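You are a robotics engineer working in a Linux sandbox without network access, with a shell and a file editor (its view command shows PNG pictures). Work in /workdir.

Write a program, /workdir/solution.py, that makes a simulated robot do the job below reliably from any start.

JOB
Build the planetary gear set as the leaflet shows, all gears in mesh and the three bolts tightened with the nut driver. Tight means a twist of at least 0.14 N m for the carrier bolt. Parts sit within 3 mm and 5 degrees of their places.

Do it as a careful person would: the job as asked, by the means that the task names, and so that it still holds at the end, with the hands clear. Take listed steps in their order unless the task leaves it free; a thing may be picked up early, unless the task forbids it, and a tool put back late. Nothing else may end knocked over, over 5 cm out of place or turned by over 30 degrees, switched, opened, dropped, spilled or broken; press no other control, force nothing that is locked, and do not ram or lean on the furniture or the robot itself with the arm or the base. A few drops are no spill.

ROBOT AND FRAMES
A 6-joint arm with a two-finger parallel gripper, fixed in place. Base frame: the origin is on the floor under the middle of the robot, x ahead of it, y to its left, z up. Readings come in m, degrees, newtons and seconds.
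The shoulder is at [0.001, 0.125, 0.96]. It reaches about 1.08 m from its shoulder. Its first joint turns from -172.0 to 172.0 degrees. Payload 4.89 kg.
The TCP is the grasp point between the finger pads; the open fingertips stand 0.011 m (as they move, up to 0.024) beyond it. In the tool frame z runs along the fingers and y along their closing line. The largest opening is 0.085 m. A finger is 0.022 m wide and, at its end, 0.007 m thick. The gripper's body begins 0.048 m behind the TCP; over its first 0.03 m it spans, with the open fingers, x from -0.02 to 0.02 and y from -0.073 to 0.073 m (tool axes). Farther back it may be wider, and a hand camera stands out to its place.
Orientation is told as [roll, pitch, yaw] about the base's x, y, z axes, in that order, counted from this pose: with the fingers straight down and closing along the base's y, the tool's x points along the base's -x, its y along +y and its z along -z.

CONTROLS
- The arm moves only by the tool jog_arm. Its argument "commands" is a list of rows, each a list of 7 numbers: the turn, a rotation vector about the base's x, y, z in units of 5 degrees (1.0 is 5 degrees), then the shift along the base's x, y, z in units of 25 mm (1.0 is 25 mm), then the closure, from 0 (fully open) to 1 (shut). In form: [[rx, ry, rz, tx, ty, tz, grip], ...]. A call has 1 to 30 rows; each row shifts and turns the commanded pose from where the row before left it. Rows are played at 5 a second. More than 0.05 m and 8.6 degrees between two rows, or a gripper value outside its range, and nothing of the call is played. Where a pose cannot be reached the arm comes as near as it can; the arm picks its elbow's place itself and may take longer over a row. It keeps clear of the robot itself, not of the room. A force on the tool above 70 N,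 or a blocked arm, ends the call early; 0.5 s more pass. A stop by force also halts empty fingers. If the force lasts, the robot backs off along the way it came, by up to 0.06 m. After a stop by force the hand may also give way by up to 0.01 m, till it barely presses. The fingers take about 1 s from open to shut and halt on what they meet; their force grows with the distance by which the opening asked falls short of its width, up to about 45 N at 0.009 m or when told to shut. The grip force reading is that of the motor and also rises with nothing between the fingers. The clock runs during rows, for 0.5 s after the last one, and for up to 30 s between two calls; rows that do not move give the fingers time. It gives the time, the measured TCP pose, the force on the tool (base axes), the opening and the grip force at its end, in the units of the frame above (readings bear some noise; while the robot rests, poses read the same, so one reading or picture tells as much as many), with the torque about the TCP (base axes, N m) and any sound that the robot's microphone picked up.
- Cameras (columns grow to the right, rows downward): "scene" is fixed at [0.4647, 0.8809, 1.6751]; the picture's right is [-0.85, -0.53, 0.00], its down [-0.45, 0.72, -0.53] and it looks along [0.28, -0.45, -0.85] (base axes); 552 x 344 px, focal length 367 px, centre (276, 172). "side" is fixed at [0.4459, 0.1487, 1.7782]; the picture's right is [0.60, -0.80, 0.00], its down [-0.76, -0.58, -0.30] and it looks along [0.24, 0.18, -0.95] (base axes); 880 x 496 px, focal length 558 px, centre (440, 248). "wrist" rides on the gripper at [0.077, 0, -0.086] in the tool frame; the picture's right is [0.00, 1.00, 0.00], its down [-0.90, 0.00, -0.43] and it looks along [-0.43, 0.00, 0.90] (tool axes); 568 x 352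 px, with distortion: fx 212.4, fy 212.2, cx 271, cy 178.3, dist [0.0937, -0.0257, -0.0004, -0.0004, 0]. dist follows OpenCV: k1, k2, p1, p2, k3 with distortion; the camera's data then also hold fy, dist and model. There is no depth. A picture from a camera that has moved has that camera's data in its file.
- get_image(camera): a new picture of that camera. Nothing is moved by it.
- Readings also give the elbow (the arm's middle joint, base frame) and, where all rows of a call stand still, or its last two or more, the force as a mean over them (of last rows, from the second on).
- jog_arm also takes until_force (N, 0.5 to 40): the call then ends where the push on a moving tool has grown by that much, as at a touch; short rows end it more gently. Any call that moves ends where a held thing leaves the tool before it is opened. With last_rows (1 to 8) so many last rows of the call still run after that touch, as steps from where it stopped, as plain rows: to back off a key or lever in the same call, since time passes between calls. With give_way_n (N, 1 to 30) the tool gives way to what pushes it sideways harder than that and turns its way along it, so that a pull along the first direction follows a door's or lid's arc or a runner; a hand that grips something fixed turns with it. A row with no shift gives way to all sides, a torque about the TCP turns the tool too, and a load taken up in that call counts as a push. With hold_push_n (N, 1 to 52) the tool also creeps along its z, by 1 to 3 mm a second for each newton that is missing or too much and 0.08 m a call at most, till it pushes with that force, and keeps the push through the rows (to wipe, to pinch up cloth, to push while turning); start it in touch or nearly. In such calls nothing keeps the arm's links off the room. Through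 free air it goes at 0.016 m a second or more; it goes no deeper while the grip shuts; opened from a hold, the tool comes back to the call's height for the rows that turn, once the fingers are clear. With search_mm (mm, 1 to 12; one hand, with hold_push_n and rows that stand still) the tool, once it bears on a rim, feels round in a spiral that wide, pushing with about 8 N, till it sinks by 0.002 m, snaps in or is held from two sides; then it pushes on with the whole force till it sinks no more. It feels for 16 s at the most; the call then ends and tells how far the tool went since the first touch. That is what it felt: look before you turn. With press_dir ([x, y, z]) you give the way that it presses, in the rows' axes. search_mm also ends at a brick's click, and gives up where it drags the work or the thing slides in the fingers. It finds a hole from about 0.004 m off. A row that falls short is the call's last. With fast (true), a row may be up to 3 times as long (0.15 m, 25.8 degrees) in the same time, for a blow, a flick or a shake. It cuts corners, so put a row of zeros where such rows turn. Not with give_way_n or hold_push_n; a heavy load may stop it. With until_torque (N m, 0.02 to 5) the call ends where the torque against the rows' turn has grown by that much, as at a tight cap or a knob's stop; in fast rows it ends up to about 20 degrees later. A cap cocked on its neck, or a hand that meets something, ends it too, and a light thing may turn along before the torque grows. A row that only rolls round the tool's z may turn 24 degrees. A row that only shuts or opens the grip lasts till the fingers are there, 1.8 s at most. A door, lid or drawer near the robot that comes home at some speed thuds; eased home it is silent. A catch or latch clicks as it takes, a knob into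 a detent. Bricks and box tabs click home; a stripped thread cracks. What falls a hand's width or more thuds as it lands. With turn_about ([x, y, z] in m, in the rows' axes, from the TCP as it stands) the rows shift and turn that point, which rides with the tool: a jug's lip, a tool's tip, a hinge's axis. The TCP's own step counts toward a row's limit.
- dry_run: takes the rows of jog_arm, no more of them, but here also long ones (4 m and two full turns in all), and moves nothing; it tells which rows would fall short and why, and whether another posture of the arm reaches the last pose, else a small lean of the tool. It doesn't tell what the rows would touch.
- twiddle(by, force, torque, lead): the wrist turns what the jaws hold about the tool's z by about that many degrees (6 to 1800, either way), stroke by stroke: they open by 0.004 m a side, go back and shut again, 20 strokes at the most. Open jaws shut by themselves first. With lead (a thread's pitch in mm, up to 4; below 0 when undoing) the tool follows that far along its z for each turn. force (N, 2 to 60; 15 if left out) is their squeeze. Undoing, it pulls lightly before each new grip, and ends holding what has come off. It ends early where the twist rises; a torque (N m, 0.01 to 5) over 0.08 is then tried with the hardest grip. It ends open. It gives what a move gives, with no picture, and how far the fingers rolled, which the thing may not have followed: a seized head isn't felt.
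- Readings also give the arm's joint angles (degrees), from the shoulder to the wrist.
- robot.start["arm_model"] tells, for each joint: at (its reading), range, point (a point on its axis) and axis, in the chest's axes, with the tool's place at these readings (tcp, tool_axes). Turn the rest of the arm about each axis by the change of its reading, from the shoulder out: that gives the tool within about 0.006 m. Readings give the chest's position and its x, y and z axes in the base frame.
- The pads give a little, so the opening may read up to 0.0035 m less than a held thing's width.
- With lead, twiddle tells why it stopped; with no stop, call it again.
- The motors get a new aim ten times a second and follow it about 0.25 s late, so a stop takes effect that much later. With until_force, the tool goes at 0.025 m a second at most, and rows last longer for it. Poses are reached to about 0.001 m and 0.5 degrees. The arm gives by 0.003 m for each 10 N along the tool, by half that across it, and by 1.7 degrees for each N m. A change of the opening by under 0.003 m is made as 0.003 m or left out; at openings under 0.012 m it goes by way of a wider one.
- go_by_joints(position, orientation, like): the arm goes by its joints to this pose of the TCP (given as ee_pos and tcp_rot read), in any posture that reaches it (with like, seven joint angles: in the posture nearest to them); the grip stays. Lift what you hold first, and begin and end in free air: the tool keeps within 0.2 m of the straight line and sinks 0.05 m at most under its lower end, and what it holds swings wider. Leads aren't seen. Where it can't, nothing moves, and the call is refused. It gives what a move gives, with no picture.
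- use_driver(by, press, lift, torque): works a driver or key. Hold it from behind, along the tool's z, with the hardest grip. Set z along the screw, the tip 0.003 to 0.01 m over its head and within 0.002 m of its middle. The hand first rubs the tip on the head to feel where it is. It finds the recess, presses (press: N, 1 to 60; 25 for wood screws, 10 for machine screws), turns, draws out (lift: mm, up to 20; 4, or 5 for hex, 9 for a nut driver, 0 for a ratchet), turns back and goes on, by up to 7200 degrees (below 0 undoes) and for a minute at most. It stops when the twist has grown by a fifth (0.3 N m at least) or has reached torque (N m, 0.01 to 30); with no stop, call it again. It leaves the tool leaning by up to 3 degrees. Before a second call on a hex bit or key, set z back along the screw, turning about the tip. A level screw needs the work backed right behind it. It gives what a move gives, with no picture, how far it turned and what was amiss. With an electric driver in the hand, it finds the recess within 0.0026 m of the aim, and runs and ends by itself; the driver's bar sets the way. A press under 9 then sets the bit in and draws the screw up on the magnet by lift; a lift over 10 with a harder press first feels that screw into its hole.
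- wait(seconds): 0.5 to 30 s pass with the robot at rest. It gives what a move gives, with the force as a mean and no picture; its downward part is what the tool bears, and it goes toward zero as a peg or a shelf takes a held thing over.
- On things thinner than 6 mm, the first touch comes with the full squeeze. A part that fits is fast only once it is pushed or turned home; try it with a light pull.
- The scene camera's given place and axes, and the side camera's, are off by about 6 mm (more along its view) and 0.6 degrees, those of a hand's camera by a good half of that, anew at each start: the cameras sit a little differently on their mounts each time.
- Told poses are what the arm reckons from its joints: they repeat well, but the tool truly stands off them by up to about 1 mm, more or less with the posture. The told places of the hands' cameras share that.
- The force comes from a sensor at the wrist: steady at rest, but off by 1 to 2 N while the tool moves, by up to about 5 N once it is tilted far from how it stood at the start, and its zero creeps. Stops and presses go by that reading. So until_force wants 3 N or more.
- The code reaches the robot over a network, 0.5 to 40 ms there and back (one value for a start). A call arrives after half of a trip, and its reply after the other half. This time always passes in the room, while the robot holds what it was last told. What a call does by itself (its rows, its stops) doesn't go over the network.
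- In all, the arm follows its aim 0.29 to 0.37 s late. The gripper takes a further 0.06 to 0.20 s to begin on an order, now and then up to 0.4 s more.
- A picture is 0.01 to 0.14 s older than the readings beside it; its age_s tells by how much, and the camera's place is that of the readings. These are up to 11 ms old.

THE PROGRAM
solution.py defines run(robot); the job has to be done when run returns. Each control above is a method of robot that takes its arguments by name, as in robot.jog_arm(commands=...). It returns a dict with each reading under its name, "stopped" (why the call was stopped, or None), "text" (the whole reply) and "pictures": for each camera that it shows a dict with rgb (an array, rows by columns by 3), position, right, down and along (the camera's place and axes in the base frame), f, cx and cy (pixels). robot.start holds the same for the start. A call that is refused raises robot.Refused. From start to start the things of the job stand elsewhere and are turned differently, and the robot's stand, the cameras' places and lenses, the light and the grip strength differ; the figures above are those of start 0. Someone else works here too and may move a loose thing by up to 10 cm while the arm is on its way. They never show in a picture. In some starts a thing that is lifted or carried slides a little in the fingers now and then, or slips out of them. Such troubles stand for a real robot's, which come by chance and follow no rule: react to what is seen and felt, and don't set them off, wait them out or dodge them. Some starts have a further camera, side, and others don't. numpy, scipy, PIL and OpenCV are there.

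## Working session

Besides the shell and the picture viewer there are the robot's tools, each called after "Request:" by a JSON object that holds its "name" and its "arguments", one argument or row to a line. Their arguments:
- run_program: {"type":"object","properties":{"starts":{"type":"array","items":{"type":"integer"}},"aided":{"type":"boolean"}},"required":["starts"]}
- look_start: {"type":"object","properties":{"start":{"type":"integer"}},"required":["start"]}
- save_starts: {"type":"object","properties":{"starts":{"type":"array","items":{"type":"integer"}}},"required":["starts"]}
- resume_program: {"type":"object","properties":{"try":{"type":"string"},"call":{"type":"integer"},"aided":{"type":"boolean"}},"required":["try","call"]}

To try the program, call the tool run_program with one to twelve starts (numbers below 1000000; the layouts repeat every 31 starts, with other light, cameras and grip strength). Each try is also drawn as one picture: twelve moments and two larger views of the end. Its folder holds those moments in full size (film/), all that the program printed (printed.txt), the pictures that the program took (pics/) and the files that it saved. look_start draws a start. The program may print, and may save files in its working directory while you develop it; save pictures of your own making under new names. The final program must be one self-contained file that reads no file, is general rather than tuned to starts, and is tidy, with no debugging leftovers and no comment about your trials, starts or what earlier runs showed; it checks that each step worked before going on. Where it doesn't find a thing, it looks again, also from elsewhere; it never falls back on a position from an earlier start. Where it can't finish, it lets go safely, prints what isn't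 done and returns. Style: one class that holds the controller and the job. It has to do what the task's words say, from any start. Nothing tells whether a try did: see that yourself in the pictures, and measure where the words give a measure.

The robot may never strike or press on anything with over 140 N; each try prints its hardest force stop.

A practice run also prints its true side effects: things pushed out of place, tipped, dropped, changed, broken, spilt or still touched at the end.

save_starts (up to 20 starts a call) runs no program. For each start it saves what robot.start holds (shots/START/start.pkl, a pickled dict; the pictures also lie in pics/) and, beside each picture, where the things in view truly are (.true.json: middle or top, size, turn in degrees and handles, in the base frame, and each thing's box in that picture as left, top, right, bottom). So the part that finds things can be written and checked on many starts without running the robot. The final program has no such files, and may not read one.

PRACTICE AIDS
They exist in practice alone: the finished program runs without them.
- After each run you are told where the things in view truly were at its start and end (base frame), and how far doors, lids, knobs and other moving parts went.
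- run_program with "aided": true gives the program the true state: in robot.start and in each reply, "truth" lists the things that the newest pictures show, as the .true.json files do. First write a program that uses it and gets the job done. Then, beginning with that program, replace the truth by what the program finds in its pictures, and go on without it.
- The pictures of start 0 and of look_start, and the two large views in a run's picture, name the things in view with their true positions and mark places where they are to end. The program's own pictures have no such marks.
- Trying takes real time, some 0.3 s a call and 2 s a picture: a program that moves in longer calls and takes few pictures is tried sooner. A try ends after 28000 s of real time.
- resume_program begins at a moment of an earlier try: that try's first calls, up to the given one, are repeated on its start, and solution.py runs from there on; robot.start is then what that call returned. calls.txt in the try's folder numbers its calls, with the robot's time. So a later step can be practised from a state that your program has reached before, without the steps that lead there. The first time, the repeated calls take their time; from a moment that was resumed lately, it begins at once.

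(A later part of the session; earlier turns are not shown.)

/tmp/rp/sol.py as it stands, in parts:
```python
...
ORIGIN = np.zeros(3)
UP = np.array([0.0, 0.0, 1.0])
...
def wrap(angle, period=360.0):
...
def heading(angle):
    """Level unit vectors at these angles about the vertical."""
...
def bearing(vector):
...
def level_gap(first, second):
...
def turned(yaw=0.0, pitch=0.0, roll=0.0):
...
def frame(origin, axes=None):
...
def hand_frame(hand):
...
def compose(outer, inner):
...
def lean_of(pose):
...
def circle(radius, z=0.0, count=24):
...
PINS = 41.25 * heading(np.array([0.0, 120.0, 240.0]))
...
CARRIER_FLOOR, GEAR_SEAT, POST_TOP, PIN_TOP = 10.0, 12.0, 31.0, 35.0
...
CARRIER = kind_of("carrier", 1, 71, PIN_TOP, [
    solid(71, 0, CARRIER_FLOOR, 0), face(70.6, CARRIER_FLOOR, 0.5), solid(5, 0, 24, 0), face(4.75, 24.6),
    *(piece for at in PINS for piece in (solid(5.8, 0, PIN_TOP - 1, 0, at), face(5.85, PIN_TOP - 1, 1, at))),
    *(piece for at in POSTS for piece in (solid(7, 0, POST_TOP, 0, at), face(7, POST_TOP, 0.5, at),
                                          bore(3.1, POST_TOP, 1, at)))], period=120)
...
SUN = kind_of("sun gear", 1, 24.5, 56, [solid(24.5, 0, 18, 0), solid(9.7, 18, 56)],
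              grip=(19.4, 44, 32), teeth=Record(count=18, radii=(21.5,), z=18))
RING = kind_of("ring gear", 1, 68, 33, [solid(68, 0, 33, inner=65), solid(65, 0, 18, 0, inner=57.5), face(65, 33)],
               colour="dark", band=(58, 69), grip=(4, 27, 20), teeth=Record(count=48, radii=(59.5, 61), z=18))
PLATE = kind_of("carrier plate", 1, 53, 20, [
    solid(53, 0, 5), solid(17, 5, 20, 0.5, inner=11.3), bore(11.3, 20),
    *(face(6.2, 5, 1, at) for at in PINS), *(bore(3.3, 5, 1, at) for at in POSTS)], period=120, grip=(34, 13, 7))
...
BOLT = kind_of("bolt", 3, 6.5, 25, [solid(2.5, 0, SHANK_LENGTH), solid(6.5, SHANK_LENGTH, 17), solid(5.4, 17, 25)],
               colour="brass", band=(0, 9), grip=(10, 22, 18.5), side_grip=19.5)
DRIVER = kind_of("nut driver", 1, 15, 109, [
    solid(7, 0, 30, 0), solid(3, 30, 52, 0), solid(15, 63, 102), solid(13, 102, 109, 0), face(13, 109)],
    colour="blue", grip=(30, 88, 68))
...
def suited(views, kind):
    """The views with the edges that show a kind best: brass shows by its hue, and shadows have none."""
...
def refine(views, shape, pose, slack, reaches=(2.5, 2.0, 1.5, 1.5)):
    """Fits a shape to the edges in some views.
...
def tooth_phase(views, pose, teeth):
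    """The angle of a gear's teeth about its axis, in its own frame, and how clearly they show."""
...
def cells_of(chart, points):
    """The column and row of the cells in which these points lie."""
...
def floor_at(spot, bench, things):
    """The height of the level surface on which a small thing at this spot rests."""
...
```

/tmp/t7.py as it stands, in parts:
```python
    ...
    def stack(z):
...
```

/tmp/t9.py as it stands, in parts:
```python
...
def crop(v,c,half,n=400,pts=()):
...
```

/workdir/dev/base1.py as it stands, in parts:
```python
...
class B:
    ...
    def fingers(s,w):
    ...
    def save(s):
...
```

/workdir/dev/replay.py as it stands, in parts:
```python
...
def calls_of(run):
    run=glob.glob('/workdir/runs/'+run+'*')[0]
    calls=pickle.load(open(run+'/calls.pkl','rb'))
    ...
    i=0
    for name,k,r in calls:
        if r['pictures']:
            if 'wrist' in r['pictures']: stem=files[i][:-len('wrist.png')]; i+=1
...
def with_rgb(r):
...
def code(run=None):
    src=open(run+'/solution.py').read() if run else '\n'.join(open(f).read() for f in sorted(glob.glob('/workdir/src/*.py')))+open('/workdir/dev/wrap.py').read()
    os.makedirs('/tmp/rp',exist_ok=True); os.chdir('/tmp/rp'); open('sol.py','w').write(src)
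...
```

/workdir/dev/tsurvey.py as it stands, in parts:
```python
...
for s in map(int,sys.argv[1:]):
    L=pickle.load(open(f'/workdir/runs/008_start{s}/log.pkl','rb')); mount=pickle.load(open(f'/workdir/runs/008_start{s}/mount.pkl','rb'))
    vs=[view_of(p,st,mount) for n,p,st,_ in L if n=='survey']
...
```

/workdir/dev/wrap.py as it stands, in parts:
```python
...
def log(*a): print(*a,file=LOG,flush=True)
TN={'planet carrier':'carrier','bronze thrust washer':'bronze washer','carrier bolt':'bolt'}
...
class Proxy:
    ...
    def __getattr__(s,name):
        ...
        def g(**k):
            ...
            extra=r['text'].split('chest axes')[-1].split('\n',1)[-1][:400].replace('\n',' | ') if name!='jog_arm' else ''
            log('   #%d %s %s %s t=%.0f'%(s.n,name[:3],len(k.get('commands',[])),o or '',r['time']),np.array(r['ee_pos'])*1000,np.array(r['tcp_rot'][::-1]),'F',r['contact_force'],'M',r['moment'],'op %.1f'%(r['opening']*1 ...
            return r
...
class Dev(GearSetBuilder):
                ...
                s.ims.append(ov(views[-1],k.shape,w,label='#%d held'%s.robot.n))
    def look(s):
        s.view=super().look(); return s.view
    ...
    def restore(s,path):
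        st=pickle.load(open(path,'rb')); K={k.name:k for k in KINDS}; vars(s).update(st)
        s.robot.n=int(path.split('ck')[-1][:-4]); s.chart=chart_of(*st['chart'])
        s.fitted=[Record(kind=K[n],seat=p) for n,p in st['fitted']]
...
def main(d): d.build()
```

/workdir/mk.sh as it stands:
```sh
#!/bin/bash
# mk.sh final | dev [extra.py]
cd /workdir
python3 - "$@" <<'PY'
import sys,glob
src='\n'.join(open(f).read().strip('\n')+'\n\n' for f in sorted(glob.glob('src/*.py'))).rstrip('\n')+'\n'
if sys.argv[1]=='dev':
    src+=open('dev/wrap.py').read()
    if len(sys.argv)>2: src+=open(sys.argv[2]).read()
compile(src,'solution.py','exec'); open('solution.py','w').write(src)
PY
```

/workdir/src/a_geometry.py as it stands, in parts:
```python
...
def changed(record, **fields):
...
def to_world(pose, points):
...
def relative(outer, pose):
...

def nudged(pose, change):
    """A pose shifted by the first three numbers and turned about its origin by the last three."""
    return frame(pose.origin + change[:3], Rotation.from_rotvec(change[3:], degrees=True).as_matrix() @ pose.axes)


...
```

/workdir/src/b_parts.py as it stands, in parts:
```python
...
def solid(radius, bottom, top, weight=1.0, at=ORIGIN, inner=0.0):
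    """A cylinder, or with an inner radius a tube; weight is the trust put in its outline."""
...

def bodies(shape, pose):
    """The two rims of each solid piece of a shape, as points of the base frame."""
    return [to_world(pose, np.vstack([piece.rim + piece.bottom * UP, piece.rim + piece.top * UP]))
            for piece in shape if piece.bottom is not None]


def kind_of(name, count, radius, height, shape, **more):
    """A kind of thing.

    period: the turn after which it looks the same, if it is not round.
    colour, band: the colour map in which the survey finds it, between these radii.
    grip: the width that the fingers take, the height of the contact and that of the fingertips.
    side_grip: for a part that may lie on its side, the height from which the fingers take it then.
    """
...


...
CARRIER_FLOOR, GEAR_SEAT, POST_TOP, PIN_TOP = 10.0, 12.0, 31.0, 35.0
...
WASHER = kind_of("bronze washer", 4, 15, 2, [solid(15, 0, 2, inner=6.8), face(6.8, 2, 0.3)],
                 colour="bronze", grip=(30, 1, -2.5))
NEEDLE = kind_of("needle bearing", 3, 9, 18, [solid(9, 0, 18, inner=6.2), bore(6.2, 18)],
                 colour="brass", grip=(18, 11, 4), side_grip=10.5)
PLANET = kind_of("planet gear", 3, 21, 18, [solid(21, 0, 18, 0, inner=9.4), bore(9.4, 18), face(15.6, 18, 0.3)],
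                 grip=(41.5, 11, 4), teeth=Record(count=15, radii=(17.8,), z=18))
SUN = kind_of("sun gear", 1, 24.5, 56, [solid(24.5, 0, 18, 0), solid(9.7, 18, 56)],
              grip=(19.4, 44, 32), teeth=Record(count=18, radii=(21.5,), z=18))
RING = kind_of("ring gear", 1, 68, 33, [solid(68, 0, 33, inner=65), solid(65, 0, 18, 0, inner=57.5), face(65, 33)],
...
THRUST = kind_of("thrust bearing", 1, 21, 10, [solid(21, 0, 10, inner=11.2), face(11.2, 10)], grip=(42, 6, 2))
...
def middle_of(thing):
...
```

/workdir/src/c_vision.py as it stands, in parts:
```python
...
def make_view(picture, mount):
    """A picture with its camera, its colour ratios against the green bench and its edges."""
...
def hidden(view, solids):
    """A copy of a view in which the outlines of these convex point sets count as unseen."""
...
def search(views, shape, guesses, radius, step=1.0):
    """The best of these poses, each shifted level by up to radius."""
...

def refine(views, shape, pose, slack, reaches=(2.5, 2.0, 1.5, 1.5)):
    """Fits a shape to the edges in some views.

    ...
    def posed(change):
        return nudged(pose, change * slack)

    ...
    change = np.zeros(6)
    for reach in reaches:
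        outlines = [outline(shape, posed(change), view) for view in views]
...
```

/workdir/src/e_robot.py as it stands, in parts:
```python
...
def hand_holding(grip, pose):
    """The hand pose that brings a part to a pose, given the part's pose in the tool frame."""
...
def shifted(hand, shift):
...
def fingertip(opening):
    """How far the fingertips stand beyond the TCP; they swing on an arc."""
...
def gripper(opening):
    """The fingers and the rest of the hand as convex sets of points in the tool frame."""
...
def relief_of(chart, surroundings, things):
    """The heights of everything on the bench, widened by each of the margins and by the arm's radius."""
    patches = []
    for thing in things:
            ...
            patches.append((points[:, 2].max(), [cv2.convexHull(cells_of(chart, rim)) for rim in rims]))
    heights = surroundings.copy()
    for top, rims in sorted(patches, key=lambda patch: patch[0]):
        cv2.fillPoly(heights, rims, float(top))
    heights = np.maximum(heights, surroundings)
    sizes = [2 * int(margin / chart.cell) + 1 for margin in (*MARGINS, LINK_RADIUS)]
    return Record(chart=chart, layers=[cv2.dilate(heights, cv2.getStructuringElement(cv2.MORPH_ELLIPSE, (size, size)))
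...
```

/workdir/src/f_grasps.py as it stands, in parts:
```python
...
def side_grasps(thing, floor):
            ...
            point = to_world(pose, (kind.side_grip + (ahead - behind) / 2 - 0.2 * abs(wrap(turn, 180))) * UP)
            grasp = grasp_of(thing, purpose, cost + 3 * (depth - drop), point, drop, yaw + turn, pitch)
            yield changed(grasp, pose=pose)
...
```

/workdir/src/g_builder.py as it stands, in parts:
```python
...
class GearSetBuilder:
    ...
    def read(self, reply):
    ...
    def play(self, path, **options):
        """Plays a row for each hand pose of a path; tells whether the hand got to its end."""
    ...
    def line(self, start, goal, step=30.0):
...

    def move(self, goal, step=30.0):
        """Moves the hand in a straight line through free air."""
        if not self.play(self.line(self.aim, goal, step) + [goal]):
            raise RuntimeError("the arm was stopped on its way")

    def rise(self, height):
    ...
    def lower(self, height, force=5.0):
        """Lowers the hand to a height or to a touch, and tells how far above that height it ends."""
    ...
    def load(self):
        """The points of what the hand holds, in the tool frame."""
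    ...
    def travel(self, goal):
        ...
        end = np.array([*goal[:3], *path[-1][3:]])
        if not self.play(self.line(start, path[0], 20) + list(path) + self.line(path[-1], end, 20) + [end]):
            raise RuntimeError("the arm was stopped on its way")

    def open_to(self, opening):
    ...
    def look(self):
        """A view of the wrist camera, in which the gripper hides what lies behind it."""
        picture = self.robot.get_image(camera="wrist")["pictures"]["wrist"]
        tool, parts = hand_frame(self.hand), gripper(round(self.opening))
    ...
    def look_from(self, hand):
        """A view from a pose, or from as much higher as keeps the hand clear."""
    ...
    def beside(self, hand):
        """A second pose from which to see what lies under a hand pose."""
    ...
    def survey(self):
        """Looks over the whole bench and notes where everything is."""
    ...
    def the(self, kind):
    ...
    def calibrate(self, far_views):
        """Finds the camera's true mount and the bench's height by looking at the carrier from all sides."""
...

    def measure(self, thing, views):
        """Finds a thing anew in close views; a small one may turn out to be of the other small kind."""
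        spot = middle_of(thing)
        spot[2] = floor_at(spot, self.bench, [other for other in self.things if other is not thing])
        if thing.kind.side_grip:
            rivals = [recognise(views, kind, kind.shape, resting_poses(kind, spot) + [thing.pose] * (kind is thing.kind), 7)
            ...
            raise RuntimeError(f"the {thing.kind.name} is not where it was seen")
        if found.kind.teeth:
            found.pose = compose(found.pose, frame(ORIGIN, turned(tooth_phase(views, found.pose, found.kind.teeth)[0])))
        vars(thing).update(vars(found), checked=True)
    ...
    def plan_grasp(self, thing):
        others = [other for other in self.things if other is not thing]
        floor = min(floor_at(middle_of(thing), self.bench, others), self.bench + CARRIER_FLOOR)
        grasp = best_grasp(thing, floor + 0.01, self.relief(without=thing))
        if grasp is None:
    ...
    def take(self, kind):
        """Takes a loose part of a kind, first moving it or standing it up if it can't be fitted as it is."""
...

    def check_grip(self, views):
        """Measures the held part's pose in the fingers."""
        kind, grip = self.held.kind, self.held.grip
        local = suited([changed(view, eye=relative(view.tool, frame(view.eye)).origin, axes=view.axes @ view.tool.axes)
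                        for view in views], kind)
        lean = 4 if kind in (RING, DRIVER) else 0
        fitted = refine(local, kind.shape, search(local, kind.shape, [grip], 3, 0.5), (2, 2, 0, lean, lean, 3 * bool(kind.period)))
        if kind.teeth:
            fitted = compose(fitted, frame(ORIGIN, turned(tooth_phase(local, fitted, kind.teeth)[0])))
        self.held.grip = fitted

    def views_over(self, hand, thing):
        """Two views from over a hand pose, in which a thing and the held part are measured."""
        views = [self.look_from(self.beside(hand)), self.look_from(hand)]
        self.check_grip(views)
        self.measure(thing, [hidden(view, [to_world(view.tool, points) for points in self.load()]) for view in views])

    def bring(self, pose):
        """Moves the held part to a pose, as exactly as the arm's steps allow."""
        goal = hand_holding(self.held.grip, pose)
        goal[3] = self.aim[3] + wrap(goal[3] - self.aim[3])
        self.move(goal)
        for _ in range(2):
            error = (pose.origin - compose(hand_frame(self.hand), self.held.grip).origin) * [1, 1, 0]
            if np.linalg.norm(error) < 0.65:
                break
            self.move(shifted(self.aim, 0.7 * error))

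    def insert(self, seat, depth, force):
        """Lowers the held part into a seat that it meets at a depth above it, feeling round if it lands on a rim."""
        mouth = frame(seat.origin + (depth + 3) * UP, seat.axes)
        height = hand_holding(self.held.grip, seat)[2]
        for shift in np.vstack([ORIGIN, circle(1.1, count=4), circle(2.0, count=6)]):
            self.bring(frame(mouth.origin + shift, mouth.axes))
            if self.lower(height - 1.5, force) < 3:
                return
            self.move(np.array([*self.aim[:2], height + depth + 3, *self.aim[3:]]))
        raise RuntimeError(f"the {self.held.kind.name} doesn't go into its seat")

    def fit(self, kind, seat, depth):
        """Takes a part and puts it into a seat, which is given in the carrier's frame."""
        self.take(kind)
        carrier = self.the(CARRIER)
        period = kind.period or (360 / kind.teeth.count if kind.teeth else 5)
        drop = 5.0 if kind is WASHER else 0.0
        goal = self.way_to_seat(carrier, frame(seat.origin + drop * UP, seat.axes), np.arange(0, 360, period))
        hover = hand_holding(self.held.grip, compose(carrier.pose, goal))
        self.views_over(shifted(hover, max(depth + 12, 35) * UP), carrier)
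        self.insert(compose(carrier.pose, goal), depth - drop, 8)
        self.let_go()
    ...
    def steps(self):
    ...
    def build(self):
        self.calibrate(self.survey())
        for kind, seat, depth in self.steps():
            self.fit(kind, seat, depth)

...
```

```bash
cd /workdir; python3 - <<'E'
from PIL import Image
a=Image.open('runs/012_start3/pics/313_wrist.png'); b=Image.open('runs/012_start3/pics/315_wrist.png')
o=Image.new('RGB',(1400,700))
o.paste(a.crop((184,150,384,350)).resize((700,700),Image.BICUBIC),(0,0)); o.paste(b.crop((171,70,371,270)).resize((700,700),Image.BICUBIC),(700,0)); o.save('/tmp/a.png')
E
```

```text
(no output)
```

View /tmp/a.png

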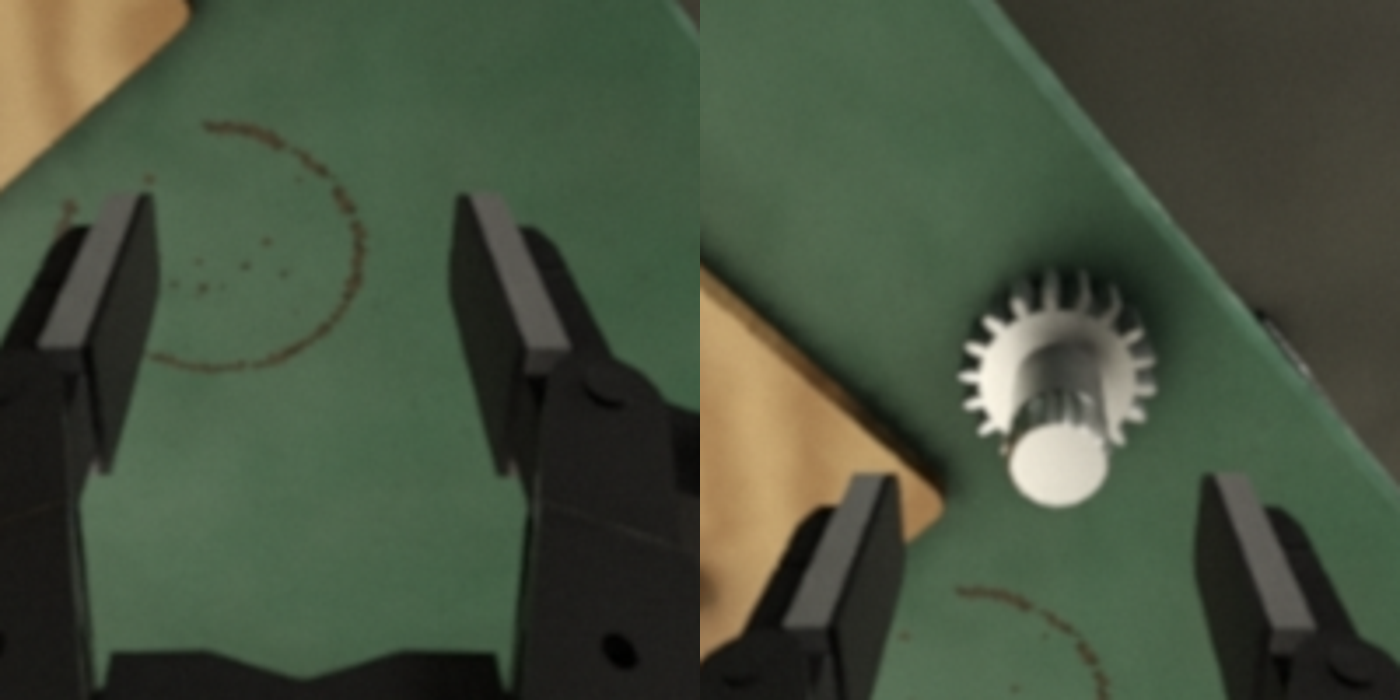

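```bash
cd /workdir; python3 - <<'E'
p='src/b_parts.py'; s=open(p).read()
s=s.replace('''[solid(24.5, 0, 18, 0), solid(9.7, 18, 56)],
              grip=(19.4, 44, 32)''','''[solid(24.5, 0, 18, 0), solid(9.7, 18, 56), solid(11, 38, 52, 0)],
              grip=(22.4, 46, 36)''')
open(p,'w').write(s)
p='src/g_builder.py'; s=open(p).read()
s=s.replace('''    def move(self, goal, step=30.0):
        """Moves the hand in a straight line through free air."""
        if not self.play(self.line(self.aim, goal, step) + [goal]):
            raise RuntimeError("the arm was stopped on its way")
''','''    def follow(self, path):
        """Follows a path through free air, and takes out the drift between the aim and the hand."""
        if not self.play([*path, path[-1]]):
            raise RuntimeError("the arm was stopped on its way")
        drift = np.concatenate([self.hand[:3] - self.aim[:3], wrap(self.hand[3:] - self.aim[3:])])
        self.aim += 0.6 * drift * (np.abs(drift) > 0.4)

    def move(self, goal, step=30.0):
        self.follow(self.line(self.aim, goal, step))
''')
s=s.replace('''        if not self.play(self.line(start, path[0], 20) + list(path) + self.line(path[-1], end, 20) + [end]):
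            raise RuntimeError("the arm was stopped on its way")
''','''        self.follow(self.line(start, path[0], 20) + list(path) + self.line(path[-1], end, 20))
''')
s=s.replace('''        if found.kind.teeth:
            found.pose = compose(''','''        if lean_of(found.pose) < 45:
            pose = frame([*found.pose.origin[:2], spot[2]], found.pose.axes)
            found.pose = refine(suited(views, found.kind), found.shape, pose, (2, 2, 0, 0, 0, 2 * bool(found.kind.period)))
        if found.kind.teeth:
            found.pose = compose(''')
a=s.index('    def bring('); b=s.index('    def fit(')
s=s[:a]+'''    def bring(self, pose):
        """Moves the held part to a pose, as exactly as the arm's steps allow."""
        goal = hand_holding(self.held.grip, pose)
        goal[3] = self.aim[3] + wrap(goal[3] - self.aim[3])
        for _ in range(3):
            self.move(goal)
            if level_gap(pose.origin, compose(hand_frame(self.hand), self.held.grip).origin) < 0.65:
                break

    def insert(self, seat, depth):
        """Lowers the held part into a seat that it meets at a depth above it, feeling round if it lands on a rim."""
        kind = self.held.kind
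        mouth = frame(seat.origin + (depth + 3) * UP, seat.axes)
        height = hand_holding(self.held.grip, seat)[2]
        for shift in np.vstack([ORIGIN, circle(1.0, count=4), circle(1.8, count=6)]):
            self.bring(frame(mouth.origin + shift, mouth.axes))
            left = self.lower(height - 1.5, 8) - 1.5
            if 2 < left < depth - 6:
                left = self.lower(height - 1.5, 15) - 1.5
            if left < 2 or (left < depth - 8 and kind in (WASHER, NEEDLE, PLANET, THRUST)):
                return
            self.move(np.array([*self.aim[:2], height + depth + 3, *self.aim[3:]]))
        raise RuntimeError(f"the {kind.name} doesn't go into its seat")

'''+s[b:]
s=s.replace("depth - drop, 8)","depth - drop)")
s=s.replace('''        spot[2] = floor_at(spot, self.bench, [other for other in self.things if other is not thing])
''','''        spot[2] = self.floor_under(thing)
''')
s=s.replace('''    def measure(self, thing, views):''','''    def floor_under(self, thing):
        others = [other for other in self.things if other is not thing]
        return floor_at(middle_of(thing), self.bench, others) if thing.kind.radius < 30 else self.bench

    def measure(self, thing, views):''')
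s=s.replace('''        others = [other for other in self.things if other is not thing]
        floor = min(floor_at(middle_of(thing), self.bench, others), self.bench + CARRIER_FLOOR)
''','''        floor = min(self.floor_under(thing), self.bench + CARRIER_FLOOR)
''')
s=s.replace('''        self.calibrate(self.survey())
        for kind, seat, depth in self.steps():
''','''        if not self.things:
            self.calibrate(self.survey())
        for kind, seat, depth in list(self.steps())[len(self.fitted):]:
''')
open(p,'w').write(s)
p='dev/wrap.py'; s=open(p).read()
s=s.replace("s.robot.n=int(path.split('ck')[-1][:-4]);","s.robot.n=int(path.split('ck')[-1][:-4]); s.read(s.robot.start); s.aim=s.hand.copy(); s.aim[4:]=0;")
s=s.replace("(r['stopped'] or '')[:160]","(r['stopped'] or '').replace('the force on the tool changed by as much as was asked','FORCE').split('; the commanded')[0][:160]")
open(p,'w').write(s)
E
cat > dev/res.sh <<'E'
#!/bin/bash
# res.sh RUN CALL [extra body file]: dev build which resumes from a checkpoint
cd /workdir; R=$(ls -d runs/$1*); { echo; echo "def main(d):"; echo "    d.restore('/workdir/$R/ck$2.pkl')"; if [ -n "$3" ]; then sed 's/^/    /' $3; else echo "    d.build()"; fi; } > /tmp/extra.py; ./mk.sh dev /tmp/extra.py; echo $R
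E
chmod +x dev/res.sh; dev/res.sh 012 272
```

```text
runs/012_start3
```

Request:
{"name": "resume_program", "arguments": {
  "try": "012_start3",
  "call": 272,
  "aided": true
}}

```text
start 3: the program ran to its end; ended at 474 s after 33 calls; force stops 0; side effects: gs ring is still touched; picture: runs/013_start3/film.png
truly, at the start (base frame, m): planet carrier middle [0.783, 0.262, 0.757], turned 178.0 degrees; bronze thrust washer middle [0.618, 0.552, 0.759], turned -90.0 degrees; bronze thrust washer middle [0.618, 0.504, 0.759], turned -90.0 degrees; bronze thrust washer middle [0.618, 0.456, 0.759], turned -90.0 degrees; bronze thrust washer middle [0.618, 0.408, 0.759], turned -90.0 degrees; needle bearing middle [0.558, 0.329, 0.749], turned -16.0 degrees; planet gear middle [0.593, -0.068, 0.749], turned 86.0 degrees; needle bearing middle [0.511, 0.498, 0.749], turned 105.0 degrees; planet gear middle [0.496, 0.294, 0.749], turned -22.0 degrees; needle bearing middle [0.469, 0.443, 0.749], turned 78.0 degrees; planet gear middle [0.517, -0.142, 0.749], turned 116.0 degrees; sun gear middle [0.484, 0.573, 0.768], turned 33.0 degrees; ring gear middle [0.716, 0.068, 0.756], turned -39.0 degrees; carrier plate middle [0.744, 0.467, 0.75], turned 18.0 degrees; thrust bearing middle [0.5, 0.187, 0.745], turned -69.0 degrees; carrier bolt middle [0.777, 0.621, 0.747], turned 134.0 degrees
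truly, at the end (base frame, m): planet carrier middle [0.782, 0.262, 0.757], turned 177.0 degrees; bronze thrust washer middle [0.8, 0.225, 0.751], turned -174.0 degrees; bronze thrust washer middle [0.74, 0.264, 0.751], turned -144.0 degrees; bronze thrust washer middle [0.804, 0.297, 0.751], turned -134.0 degrees; bronze thrust washer middle [0.782, 0.262, 0.751], turned -134.0 degrees; needle bearing middle [0.804, 0.297, 0.761], turned -22.0 degrees; planet gear middle [0.801, 0.225, 0.761], turned 31.0 degrees; needle bearing middle [0.801, 0.225, 0.761], turned 131.0 degrees; planet gear middle [0.74, 0.264, 0.761], turned -63.0 degrees; needle bearing middle [0.74, 0.264, 0.761], turned 51.0 degrees; planet gear middle [0.804, 0.297, 0.761], turned 127.0 degrees; sun gear middle [0.782, 0.263, 0.78], turned -1.0 degrees; ring gear middle [0.782, 0.26, 0.798], turned -64.0 degrees; carrier plate middle [0.744, 0.467, 0.75], turned 18.0 degrees; thrust bearing middle [0.5, 0.187, 0.745], turned -69.0 degrees; carrier bolt middle [0.777, 0.621, 0.747], turned 134.0 degrees
^^^^^^^^^^
  File "solution.py", line 1322, in measure
    try: super().measure(thing,views)
         ~~~~~~~~~~~~~~~^^^^^^^^^^^^^
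  File "solution.py", line 1052, in measure
    raise RuntimeError(f"the {thing.kind.name} is not where it was seen")
RuntimeError: the carrier is not where it was seen
```

```bash
cd /workdir; cut -c1-190 runs/013_start3/log.txt | head -48
```

```text
   #273 jog 1  t=423 [800.5 224.1 820.3] [-65.   0.   0.] F [-0.1, 0.6, -0.8] M [-0.09, -0.03, -0.03] op 50.8 0.1    
   #274 jog 21  t=428 [525.1 618.4 854.7] [48.  0.  0.] F [0.3, 0.3, -0.4] M [-0.03, 0.02, -0.01] op 50.8 0.1    
   #276 jog 6  t=430 [484.9 573.6 843.9] [48.  0.  0.] F [0.1, 0.2, -0.4] M [-0.03, 0.0, -0.01] op 50.4 0.0    
MEASURE #277 sun gear 0.77 [483.14 573.12 767.75] moved [-1.65 -1.2   0.83] lean 0.0 spin -6.6 TRUE d=[-0.86  0.12 -0.25] tilt 0 dyaw 0.4
PICK #277 sun gear fit cost 0.0 [483.14 573.12 799.49  53.36   0.     0.  ] 34.4
   #278 jog 1  t=432 [484.9 573.6 844. ] [48.  0.  0.] F [-0.2, 0.2, -0.3] M [-0.02, -0.04, 0.0] op 34.8 0.1    
   #279 jog 2  t=433 [483.5 573.3 843.9] [53.3  0.   0. ] F [0.6, 0.3, -0.1] M [-0.03, 0.07, -0.01] op 34.8 0.0    
   #280 jog 15 {'until_force': 5.0} t=436 [483.9 573.2 800.7] [53.3  0.   0. ] F [0.3, 0.1, 0.1] M [-0.02, 0.02, 0.0] op 34.5 0.1    
   #281 jog 1  t=438 [483.9 573.2 800.7] [53.2  0.   0. ] F [0.5, -0.4, 0.0] M [0.01, 0.0, -0.01] op 22.0 36.9    
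   #282 jog 3  t=439 [483.7 572.8 815.8] [53.3  0.   0. ] F [0.1, 0.4, -3.5] M [-0.07, 0.0, -0.01] op 22.0 37.1    
   #283 jog 20  t=444 [840.2 279.8 857.8] [16.8  0.1 -0.1] F [-0.1, 0.2, -3.5] M [-0.04, -0.02, -0.02] op 22.0 36.8    
   #285 jog 7  t=446 [782.4 263.6 848.4] [16.8  0.1 -0.1] F [0.5, 0.3, -3.2] M [-0.05, 0.06, 0.0] op 22.0 36.3    
GRIP #286 sun gear [-0.23 -0.21 60.95] change [-0.74 -0.21  0.  ] [0.   0.   2.12] score 0.76 TRUE d=[ 0.64  0.39 -0.55] tilt 0 dyaw -2.2
MEASURE #286 carrier 0.77 [781.45 262.81 757.25] moved [-0.45  0.25 -0.28] lean 0.0 spin 57.5 TRUE d=[-0.55  0.81  0.25] tilt 0 dyaw 0.5
   #287 jog 2  t=448 [781.5 263.  833.4] [19.3  0.1 -0.1] F [0.1, 0.0, -3.8] M [0.0, 0.0, 0.01] op 22.0 36.9    
   #288 jog 8 {'until_force': 8} t=450 [781.6 262.7 812.5] [19.3  0.1 -0.1] F [-0.6, -0.3, -0.2] M [-0.01, 0.01, 0.01] op 22.0 37.5    
   #289 jog 1  t=451 [781.8 262.8 811.4] [19.3  0.1 -0.1] F [0.0, 0.6, 0.0] M [-0.08, -0.01, 0.0] op 28.3 0.0    
   #290 jog 5  t=453 [781.4 262.7 855.7] [19.3  0.1 -0.1] F [-0.2, 0.3, -0.4] M [-0.05, -0.05, -0.02] op 28.3 0.1    
CONFIRM #291 sun gear 11 TRUE d=[-0.33 -0.46 -0.25] tilt 0 dyaw -1.9 real 32s
   #292 jog 1  t=454 [781.4 262.7 855.7] [19.3  0.1 -0.1] F [0.0, 0.1, -0.3] M [-0.03, -0.02, -0.02] op 50.4 0.0    
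   #293 jog 13  t=458 [773.6   1.9 838.4] [0.2 0.  0. ] F [-0.2, 0.6, -0.2] M [-0.07, -0.03, -0.01] op 50.4 0.1    
   #295 jog 7  t=460 [712.6   1.5 829.4] [0.2 0.  0. ] F [0.6, 0.4, 0.0] M [-0.04, 0.07, 0.0] op 50.4 0.0    
MEASURE #296 ring gear 0.78 [715.65  68.11 756.25] moved [ 3.01 -0.43 -0.12] lean 0.0 spin 2.0 TRUE d=[-0.35  0.11  0.25] tilt 0 dyaw 3.5
PICK #296 ring gear fit cost 0.0 [717.93   1.65 783.65   1.97   0.     0.  ] 16
   #297 jog 1  t=461 [712.6   1.5 829.4] [0.2 0.  0. ] F [0.2, 0.3, -0.3] M [-0.04, 0.01, -0.01] op 16.4 0.1    
   #298 jog 2  t=462 [717.9   1.9 829. ] [1.9 0.  0. ] F [-0.1, 0.3, -0.2] M [-0.05, -0.02, -0.01] op 16.4 0.1    
   #299 jog 16 {'until_force': 5.0} t=466 [718.3   1.8 783.8] [1.9 0.  0. ] F [-0.5, 0.3, -0.2] M [-0.04, -0.09, -0.01] op 16.4 0.1    
   #300 jog 1  t=468 [718.    1.8 783.9] [ 2.   0.  -0.1] F [-0.6, 0.5, -0.1] M [-0.09, 0.01, 0.1] op 4.0 34.3    
   #301 jog 3  t=469 [717.6   1.4 798.7] [ 1.9  0.  -0.3] F [-0.2, 0.0, -7.0] M [-0.4, -0.05, -0.02] op 4.4 34.5    
   #302 jog 11  t=472 [813.1 179.3 857.1] [-21.6   0.1  -0.1] F [-0.4, 0.1, -6.1] M [-0.38, 0.07, 0.0] op 4.4 35.1    
   #304 jog 6  t=474 [757.  200.3 829.6] [-21.6   0.   -0.1] F [0.0, 0.1, -6.0] M [-0.38, 0.14, 0.0] op 4.4 34.7    
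GRIP #305 ring gear [-1.38 64.43 44.03] change [-1.42 -2.11  0.  ] [ 1.24 -0.7  -1.12] score 0.36 TRUE d=[-0.08  0.04  3.95] tilt 3 dyaw -1.5
Traceback (most recent call last):
  File "solution.py", line 1366, in run
    try: main(d)
         ~~~~^^^
  File "solution.py", line 1375, in main
    d.build()
    ~~~~~~~^^
  File "solution.py", line 1266, in build
    self.fit(kind, seat, depth)
    ~~~~~~~~^^^^^^^^^^^^^^^^^^^
  File "solution.py", line 1233, in fit
    self.views_over(shifted(hover, max(depth + 12, 35) * UP), carrier)
    ~~~~~~~~~~~~~~~^^^^^^^^^^^^^^^^^^^^^^^^^^^^^^^^^^^^^^^^^^^^^^^^^^^
  File "solution.py", line 1199, in views_over
    self.measure(thing, [hidden(view, [to_world(view.tool, points) for points in self.load()]) for view in views])
    ~~~~~~~~~~~~^^^^^^^^^^^^^^^^^^^^^^^^^^^^^^^^^^^^^^^^^^^^^^^^^^^^^^^^^^^^^^^^^^^^^^^^^^^^^^^^^^^^^^^^^^^^^^^^^^
```

View /workdir/runs/013_start3/sheet0.png

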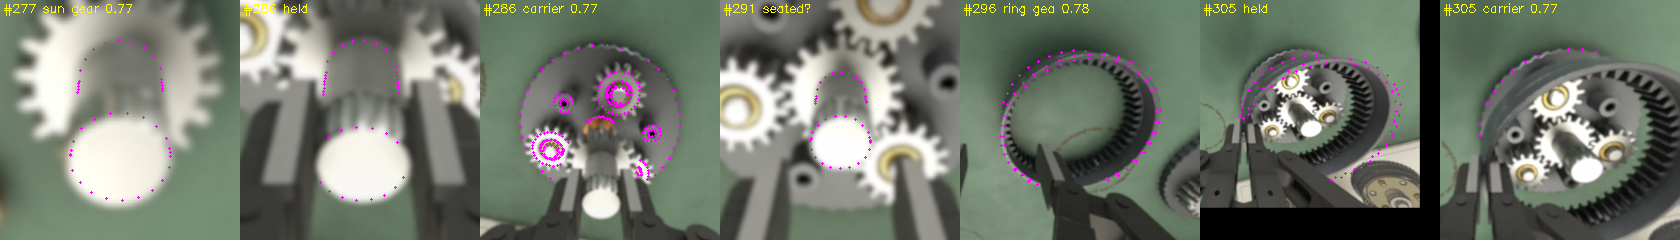

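```bash
cd /workdir; python3 - <<'E'
p='src/a_geometry.py'; s=open(p).read()
s=s.replace('''def nudged(pose, change):
    """A pose shifted by the first three numbers and turned about its origin by the last three."""
    return frame(pose.origin + change[:3], Rotation.from_rotvec(change[3:], degrees=True).as_matrix() @ pose.axes)
''','''def nudged(pose, change, pivot=None):
    """A pose shifted by the first three numbers and turned by the last three, about a pivot or its origin."""
    turn, pivot = Rotation.from_rotvec(change[3:], degrees=True).as_matrix(), pose.origin if pivot is None else pivot
    return frame(pivot + turn @ (pose.origin - pivot) + change[:3], turn @ pose.axes)
''')
open(p,'w').write(s)
p='src/c_vision.py'; s=open(p).read()
s=s.replace("def refine(views, shape, pose, slack, reaches=(2.5, 2.0, 1.5, 1.5)):","def refine(views, shape, pose, slack, pivot=None):")
s=s.replace("return nudged(pose, change * slack)","return nudged(pose, change * slack, pivot)")
s=s.replace("for reach in reaches:","for reach in (2.5, 2.0, 1.5, 1.5):")
open(p,'w').write(s)
p='src/b_parts.py'; s=open(p).read()
a=s.index('def bodies('); b=s.index('def kind_of(')
s=s[:a]+'''def bodies(shape, pose):
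    """The solid pieces of a shape as convex sets of points; a wide tube comes in sectors."""
    sets = []
    for piece in (piece for piece in shape if piece.bottom is not None):
        rims = [piece.rim]
        if piece.inner > 30:
            walls = np.stack([piece.rim, piece.middle + piece.inner * piece.normals], axis=1)
            rims = [np.roll(walls, -first, axis=0)[:5:2].reshape(-1, 3) for first in range(0, len(walls), 4)]
        sets += [to_world(pose, np.vstack([rim + piece.bottom * UP, rim + piece.top * UP])) for rim in rims]
    return sets


'''+s[b:]
s=s.replace("solid(9.7, 18, 56)","solid(10, 18, 56)")
open(p,'w').write(s)
p='src/e_robot.py'; s=open(p).read()
a=s.index('    patches = []'); b=s.index('    heights = np.maximum(heights, surroundings)')
s=s[:a]+'''    heights = surroundings.copy()
    solids = [points for thing in things for points in bodies(thing.shape, thing.pose)]
    for points in sorted(solids, key=lambda points: points[:, 2].max()):
        cv2.fillConvexPoly(heights, cv2.convexHull(cells_of(chart, points)), float(points[:, 2].max()))
'''+s[b:]
open(p,'w').write(s)
E
cat > /tmp/t.py <<'E'
import sys; sys.path.insert(0,'/workdir/dev')
from replay import *
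G=code(); globals().update(G)
def views_at(run,nums):
    run,calls=calls_of(run); mount=pickle.load(open(run+'/mount.pkl','rb')); out=[]
    for n in nums:
        st=[c[2] for c in calls[:n] if 'ee_pos' in c[2] and c[0]!='get_image'][-1]; r=with_rgb(calls[n][2])
        hand=np.r_[np.array(st['ee_pos'])*1000,st['tcp_rot'][::-1]]; tool=hand_frame(hand); P=gripper(round(st['opening']*1000))
        v=hidden(make_view(r['pictures']['wrist'],mount),[to_world(tool,p) for p in P.fingers+P.linkage]); out.append(changed(v,tool=tool,truth=r.get('truth'),opening=st['opening']*1000))
    return out
for kind,nums in ((WASHER,(41,61,82,101)),(NEEDLE,(122,143,203)),(PLANET,(223,244,265))):
  for n in nums:
    vs=views_at('012',[n-2,n])
    T=max([t for t in vs[1].truth if TN.get(t['name'],t['name'])==kind.name],key=lambda t:t['centre'][2])
    g=relative(vs[1].tool,frame(np.array(T['centre'])*1000-kind.height/2*UP))
    loc=suited([changed(v,eye=relative(v.tool,frame(v.eye)).origin,axes=v.axes@v.tool.axes) for v in vs],kind)
    piv=np.array([0,0,fingertip(vs[1].opening)-5])
    o=''
    for sl in ((2,2,0,0,0,0),(2,2,2,0,0,0),(2,2,0.5,0,0,0),(2,2,2,0,3,0)):
        f=refine(loc,kind.shape,search(loc,kind.shape,[g],3,.5),sl,piv); o+=' | %s %.1f'%(f.origin-g.origin,Rotation.from_matrix(f.axes@g.axes.T).as_rotvec(degrees=True)[1])
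    print(n,kind.name[:6],o)
E
python3 /tmp/t.py; sed -n '/^def views_at/,/return out/p' /tmp/t.py > dev/va.py
```

```text
41 bronze  | [-1.16  0.05  0.  ] 0.0 | [-2.14  0.03  1.09] 0.0 | [-1.23  0.05  0.1 ] 0.0 | [-2.16  0.03  1.02] 0.5
61 bronze  | [-1.21  0.06  0.  ] 0.0 | [-3.32  0.07  2.16] 0.0 | [-1.25  0.06  0.02] 0.0 | [-2.64  0.1   1.16] 1.8
82 bronze  | [-0.61  0.32  0.  ] 0.0 | [-3.29  0.27  2.8 ] 0.0 | [-0.57  0.3  -0.06] 0.0 | [-2.34  0.27  1.49] 1.9
101 bronze  | [0.24 0.79 0.  ] 0.0 | [-0.21  0.8   0.54] 0.0 | [0.14 0.8  0.13] 0.0 | [-0.28  0.8   0.6 ] 0.0
122 needle  | [-0.83  0.39  0.  ] 0.0 | [-1.09  0.36  0.36] 0.0 | [-0.87  0.39  0.05] 0.0 | [-1.45  0.41  0.19] -1.4
143 needle  | [-1.49  0.66  0.  ] 0.0 | [-1.79  0.6   0.39] 0.0 | [-1.51  0.65  0.04] 0.0 | [-2.42  0.61  0.35] -2.3
203 needle  | [-0.88  0.34  0.  ] 0.0 | [-1.5   0.33  0.82] 0.0 | [-0.92  0.39  0.08] 0.0 | [-1.44  0.23  0.39] -0.6
223 planet  | [0.48 0.3  0.  ] 0.0 | [ 1.72  0.4  -1.51] 0.0 | [ 0.76  0.35 -0.36] 0.0 | [ 1.33  0.33 -1.4 ] -1.6
244 planet  | [-0.1  0.4  0. ] 0.0 | [ 1.67  0.22 -2.25] 0.0 | [ 0.29  0.37 -0.58] 0.0 | [ 0.79  0.2  -1.75] -1.8
265 planet  | [0.43 0.47 0.  ] 0.0 | [ 1.5   0.53 -1.37] 0.0 | [ 0.63  0.49 -0.25] 0.0 | [ 0.59  0.54 -1.08] -2.0
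```

```bash
cd /workdir; python3 - <<'E'
p='src/g_builder.py'; s=open(p).read()
a=s.index('    def check_grip('); b=s.index('    def bring(')
s=s[:a]+'''    def check_grip(self, views):
        """Measures the held part's pose in the fingers."""
        kind, grip = self.held.kind, self.held.grip
        local = suited([changed(view, eye=relative(view.tool, frame(view.eye)).origin, axes=view.axes @ view.tool.axes)
                        for view in views], kind)
        pivot = (fingertip(self.held.width) - 5) * UP
        guesses, radius, slack = [grip], 3, (2, 2, 0, 0, 0, 2 * (kind is PLATE))
        if kind is RING:
            guesses = [nudged(grip, np.array([0, 0, 0, sag, 0, 0]), pivot) for sag in np.arange(-5, 5.1, 0.5)]
            radius, slack = 1, (0.3, 0.5, 0.2, 2, 1, 1)
        elif kind in (BOLT, DRIVER):
            guesses = [nudged(grip, np.array([0, 0, 0, 0, lean, 0]), pivot) for lean in (0, 3, -3, 6, -6)]
            radius, slack = 1.5, (1, 1, 0.2, 1, 4, 0)
        self.held.grip = refine(local, kind.shape, search(local, kind.shape, guesses, radius, 0.5), slack, pivot)

    def views_over(self, hand, thing):
        """Two views from over a hand pose, in which a thing and the held part are measured."""
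        views = [self.look_from(self.beside(hand)), self.look_from(hand)]
        self.check_grip(views)
        views = [hidden(view, [to_world(view.tool, points) for points in self.load()]) for view in views]
        self.measure(thing, views)
        return views

    def planet_phase(self, views):
        """The mean angle by which the fitted planets' teeth stand off the carrier's axes."""
        carrier = self.the(CARRIER)
        phases = [tooth_phase(views, compose(carrier.pose, frame(pin + GEAR_SEAT * UP)), PLANET.teeth) for pin in PINS]
        teeth = PLANET.teeth.count
        return bearing(sum(clarity * heading(teeth * phase) for phase, clarity in phases)) / teeth

'''+s[b:]
s=s.replace('''        self.views_over(shifted(hover, max(depth + 12, 35) * UP), carrier)
''','''        views = self.views_over(shifted(hover, max(depth + 12, 35) * UP), carrier)
        if kind in (SUN, RING):
            ratio = PLANET.teeth.count / kind.teeth.count * (1 if kind is RING else -1)
            goal = compose(goal, frame(ORIGIN, turned(ratio * self.planet_phase(views))))
''')
s=s.replace('''        self.take(kind)
        carrier = self.the(CARRIER)
''','''        self.take(kind)
        if kind is RING:
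            self.check_grip([self.look()])
        carrier = self.the(CARRIER)
''')
open(p,'w').write(s)
p='dev/wrap.py'; s=open(p).read()
s=s.replace("    def look(s):","""    def planet_phase(s,views):
        r=super().planet_phase(views); c=s.the(CARRIER)
        log('PHASE %.1f'%r,np.array([tooth_phase(views,compose(c.pose,frame(pin+GEAR_SEAT*UP)),PLANET.teeth) for pin in PINS]).ravel()); return r
    def look(s):""")
open(p,'w').write(s)
E
ls runs/013*/*.pkl; sed -n '270,276p;288,293p' runs/013_start3/calls.txt; dev/res.sh 013 291
```

```text
runs/013_start3/calls.pkl
runs/013_start3/ck291.pkl
runs/013_start3/mount.pkl
270 420.1 s jog_arm
271 421.8 s jog_arm
272 421.8 s get_image
273 423.4 s jog_arm
274 428.4 s jog_arm
275 428.5 s get_image
276 430.5 s jog_arm
288 449.9 s jog_arm
289 451.1 s jog_arm
290 452.8 s jog_arm
291 452.8 s get_image
292 454.3 s jog_arm
293 457.7 s jog_arm
runs/013_start3
```

Request:
{"name": "resume_program", "arguments": {
  "try": "013_start3",
  "call": 291,
  "aided": true
}}

```text
start 3: the program ran to its end; ended at 512 s after 39 calls; force stops 0; side effects: none; picture: runs/014_start3/film.png
truly, at the start (base frame, m): planet carrier middle [0.783, 0.262, 0.757], turned 178.0 degrees; bronze thrust washer middle [0.618, 0.552, 0.759], turned -90.0 degrees; bronze thrust washer middle [0.618, 0.504, 0.759], turned -90.0 degrees; bronze thrust washer middle [0.618, 0.456, 0.759], turned -90.0 degrees; bronze thrust washer middle [0.618, 0.408, 0.759], turned -90.0 degrees; needle bearing middle [0.558, 0.329, 0.749], turned -16.0 degrees; planet gear middle [0.593, -0.068, 0.749], turned 86.0 degrees; needle bearing middle [0.511, 0.498, 0.749], turned 105.0 degrees; planet gear middle [0.496, 0.294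, 0.749], turned -22.0 degrees; needle bearing middle [0.469, 0.443, 0.749], turned 78.0 degrees; planet gear middle [0.517, -0.142, 0.749], turned 116.0 degrees; sun gear middle [0.484, 0.573, 0.768], turned 33.0 degrees; ring gear middle [0.716, 0.068, 0.756], turned -39.0 degrees; carrier plate middle [0.744, 0.467, 0.75], turned 18.0 degrees; thrust bearing middle [0.5, 0.187, 0.745], turned -69.0 degrees; carrier bolt middle [0.777, 0.621, 0.747], turned 134.0 degrees
truly, at the end (base frame, m): planet carrier middle [0.782, 0.262, 0.757], turned 177.0 degrees; bronze thrust washer middle [0.782, 0.262, 0.751], turned -134.0 degrees; planet gear middle [0.801, 0.225, 0.761], turned 32.0 degrees; planet gear middle [0.74, 0.264, 0.761], turned -63.0 degrees; planet gear middle [0.804, 0.297, 0.761], turned 128.0 degrees; sun gear middle [0.782, 0.263, 0.78], turned -1.0 degrees; ring gear middle [0.781, 0.262, 0.766], turned -63.0 degrees; carrier plate middle [0.782, 0.262, 0.781], turned 58.0 degrees; thrust bearing middle [0.5, 0.187, 0.745], turned -69.0 degrees; carrier bolt middle [0.777, 0.621, 0.747], turned 134.0 degrees; carrier bolt middle [0.624, 0.244, 0.747], turned -169.0 degrees; carrier bolt middle [0.699, 0.654, 0.747], turned -28.0 degrees; leaflet middle [1.016, 0.33, 0.873], turned -90.0 degrees; parts board middle [0.59, 0.48, 0.754], turned -90.0 degrees; blue nut driver middle [0.773, -0.104, 0.798], turned -78.0 degrees; tool block middle [0.773, -0.104, 0.753], turned -78.0 degrees
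```

```bash
cd /workdir; cut -c1-170 runs/014_start3/log.txt | grep -E -v '^   #' ;  grep until runs/014_start3/log.txt | cut -c1-200; python3 - <<'E'
import pickle
C=pickle.load(open('runs/014_start3/calls.pkl','rb'))
seen={}
for n,k,r in C:
    for t in r.get('truth') or []: seen[t['name']]=t
for t in seen.values(): print(t)
E
```

```text
MEASURE #296 ring gear 0.79 [715.73  68.19 756.25] moved [ 3.09 -0.35 -0.12] lean 0.0 spin 2.0 TRUE d=[-0.27  0.19  0.25] tilt 0 dyaw 3.5
PICK #296 ring gear fit cost 0.0 [718.05   1.73 783.65   2.     0.     0.  ] 16
GRIP #302 ring gear [-1.49 65.26 47.07] change [-1.34 -1.24  2.92] [ 2.55 -0.87  0.35] score 0.74 TRUE d=[ 0.38  0.73 -0.43] tilt 3 dyaw -3.4
GRIP #306 ring gear [-1.2  64.95 47.71] change [ 0.28 -0.32  0.64] [0.55 0.37 0.33] score 0.77 TRUE d=[ 0.26  0.52 -0.43] tilt 1 dyaw 3.7
MEASURE #306 carrier 0.75 [781.98 262.48 757.25] moved [ 0.31 -0.07  0.  ] lean 0.0 spin 57.2 TRUE d=[-0.02  0.48  0.25] tilt 0 dyaw 0.2
PHASE -1.0 [-1.77  0.18 -0.    0.33 -2.02  0.19]
CONFIRM #311 ring gear 12 TRUE d=[1.15 0.58 0.25] tilt 0 dyaw -3.1 real 44s
MEASURE #316 carrier plate 0.87 [743.87 467.09 749.75] moved [-0.44  0.25  0.01] lean 0.0 spin 18.2 TRUE d=[-0.13  0.09 -0.25] tilt 0 dyaw 0.2
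PICK #316 carrier plate fit cost 0.1 [743.87 467.09 769.62  30.18   0.     0.  ] 46
GRIP #325 carrier plate [-0.57  0.53 30.25] change [-0.26  0.58  0.  ] [ 0.    0.   -0.32] score 0.74 TRUE d=[-0.72  0.2  -0.15] tilt 0 dyaw 0.1
MEASURE #325 carrier 0.53 [781.92 262.57 757.25] moved [-0.23 -0.01  0.  ] lean 0.0 spin 57.6 TRUE d=[-0.08  0.57  0.25] tilt 0 dyaw 0.6
CONFIRM #330 carrier plate 13 TRUE d=[-0.34  0.38 -0.25] tilt 0 dyaw -0.7 real 87s
END real 87s cpu 3s
   #299 jog 16 {'until_force': 5.0} t=466 [718.4   1.3 784. ] [ 2.3 -0.2  0. ] F [-0.3, 0.2, -0.2] M [-0.04, -0.06, 0.0] op 16.4 0.0    
   #308 jog 9 {'until_force': 8} t=478 [757.4 199.7 794.1] [-20.7   0.3   3.1] F [-1.4, 0.6, -2.6] M [-0.42, -0.13, 0.0] op 4.4 34.2    
   #319 jog 15 {'until_force': 5.0} t=495 [743.8 466.7 769.9] [30.   0.1  0.2] F [-0.1, 0.2, -0.6] M [-0.03, -0.03, 0.0] op 46.0 0.0    
   #327 jog 14 {'until_force': 8} t=508 [782.6 262.3 801.7] [69.4  0.1  0.2] F [-1.5, 0.5, 1.8] M [-0.1, 0.05, -0.08] op 35.6 36.9    
{'name': 'planet carrier', 'centre': [0.782, 0.262, 0.757], 'size': [0.144, 0.144, 0.035], 'yaw': 177.0, 'tilt': 0, 'foot_top_z': [0.74, 0.775]}
{'name': 'bronze thrust washer', 'centre': [0.782, 0.262, 0.751], 'size': [0.03, 0.03, 0.002], 'yaw': -134.0, 'tilt': 0, 'foot_top_z': [0.75, 0.752]}
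{'name': 'needle bearing', 'centre': [0.801, 0.225, 0.761], 'size': [0.018, 0.018, 0.018], 'yaw': 132.0, 'tilt': 0, 'foot_top_z': [0.752, 0.77]}
{'name': 'planet gear', 'centre': [0.804, 0.297, 0.761], 'size': [0.041, 0.042, 0.018], 'yaw': 128.0, 'tilt': 0, 'foot_top_z': [0.752, 0.77]}
{'name': 'sun gear', 'centre': [0.782, 0.263, 0.78], 'size': [0.049, 0.049, 0.056], 'yaw': -1.0, 'tilt': 0, 'foot_top_z': [0.752, 0.808]}
{'name': 'ring gear', 'centre': [0.781, 0.262, 0.766], 'size': [0.136, 0.136, 0.033], 'yaw': -63.0, 'tilt': 0, 'foot_top_z': [0.75, 0.783]}
{'name': 'carrier plate', 'centre': [0.782, 0.262, 0.781], 'size': [0.106, 0.106, 0.02], 'yaw': 58.0, 'tilt': 0, 'foot_top_z': [0.771, 0.791]}
{'name': 'thrust bearing', 'centre': [0.5, 0.187, 0.745], 'size': [0.042, 0.042, 0.01], 'yaw': -69.0, 'tilt': 0, 'foot_top_z': [0.74, 0.75]}
{'name': 'carrier bolt', 'centre': [0.699, 0.654, 0.747], 'size': [0.013, 0.013, 0.025], 'yaw': -28.0, 'tilt': 90, 'foot_top_z': [0.74, 0.753]}
{'name': 'leaflet', 'centre': [1.016, 0.33, 0.873], 'size': [0.42, 0.193, 0.265], 'yaw': -90.0, 'tilt': 0, 'foot_top_z': [0.74, 1.005]}
{'name': 'blue nut driver', 'centre': [0.773, -0.104, 0.798], 'size': [0.03, 0.03, 0.106], 'yaw': -78.0, 'tilt': 0, 'foot_top_z': [0.745, 0.851]}
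{'name': 'tool block', 'centre': [0.773, -0.104, 0.753], 'size': [0.056, 0.056, 0.027], 'yaw': -78.0, 'tilt': 0, 'foot_top_z': [0.74, 0.767]}
{'name': 'parts board', 'centre': [0.59, 0.48, 0.754], 'size': [0.21, 0.11, 0.029], 'yaw': -90.0, 'tilt': 0, 'foot_top_z': [0.74, 0.769]}
{'name': 'seals carton', 'centre': [1.05, 0.805, 0.77], 'size': [0.16, 0.1, 0.06], 'yaw': -94.0, 'tilt': 0, 'foot_top_z': [0.74, 0.8]}
```

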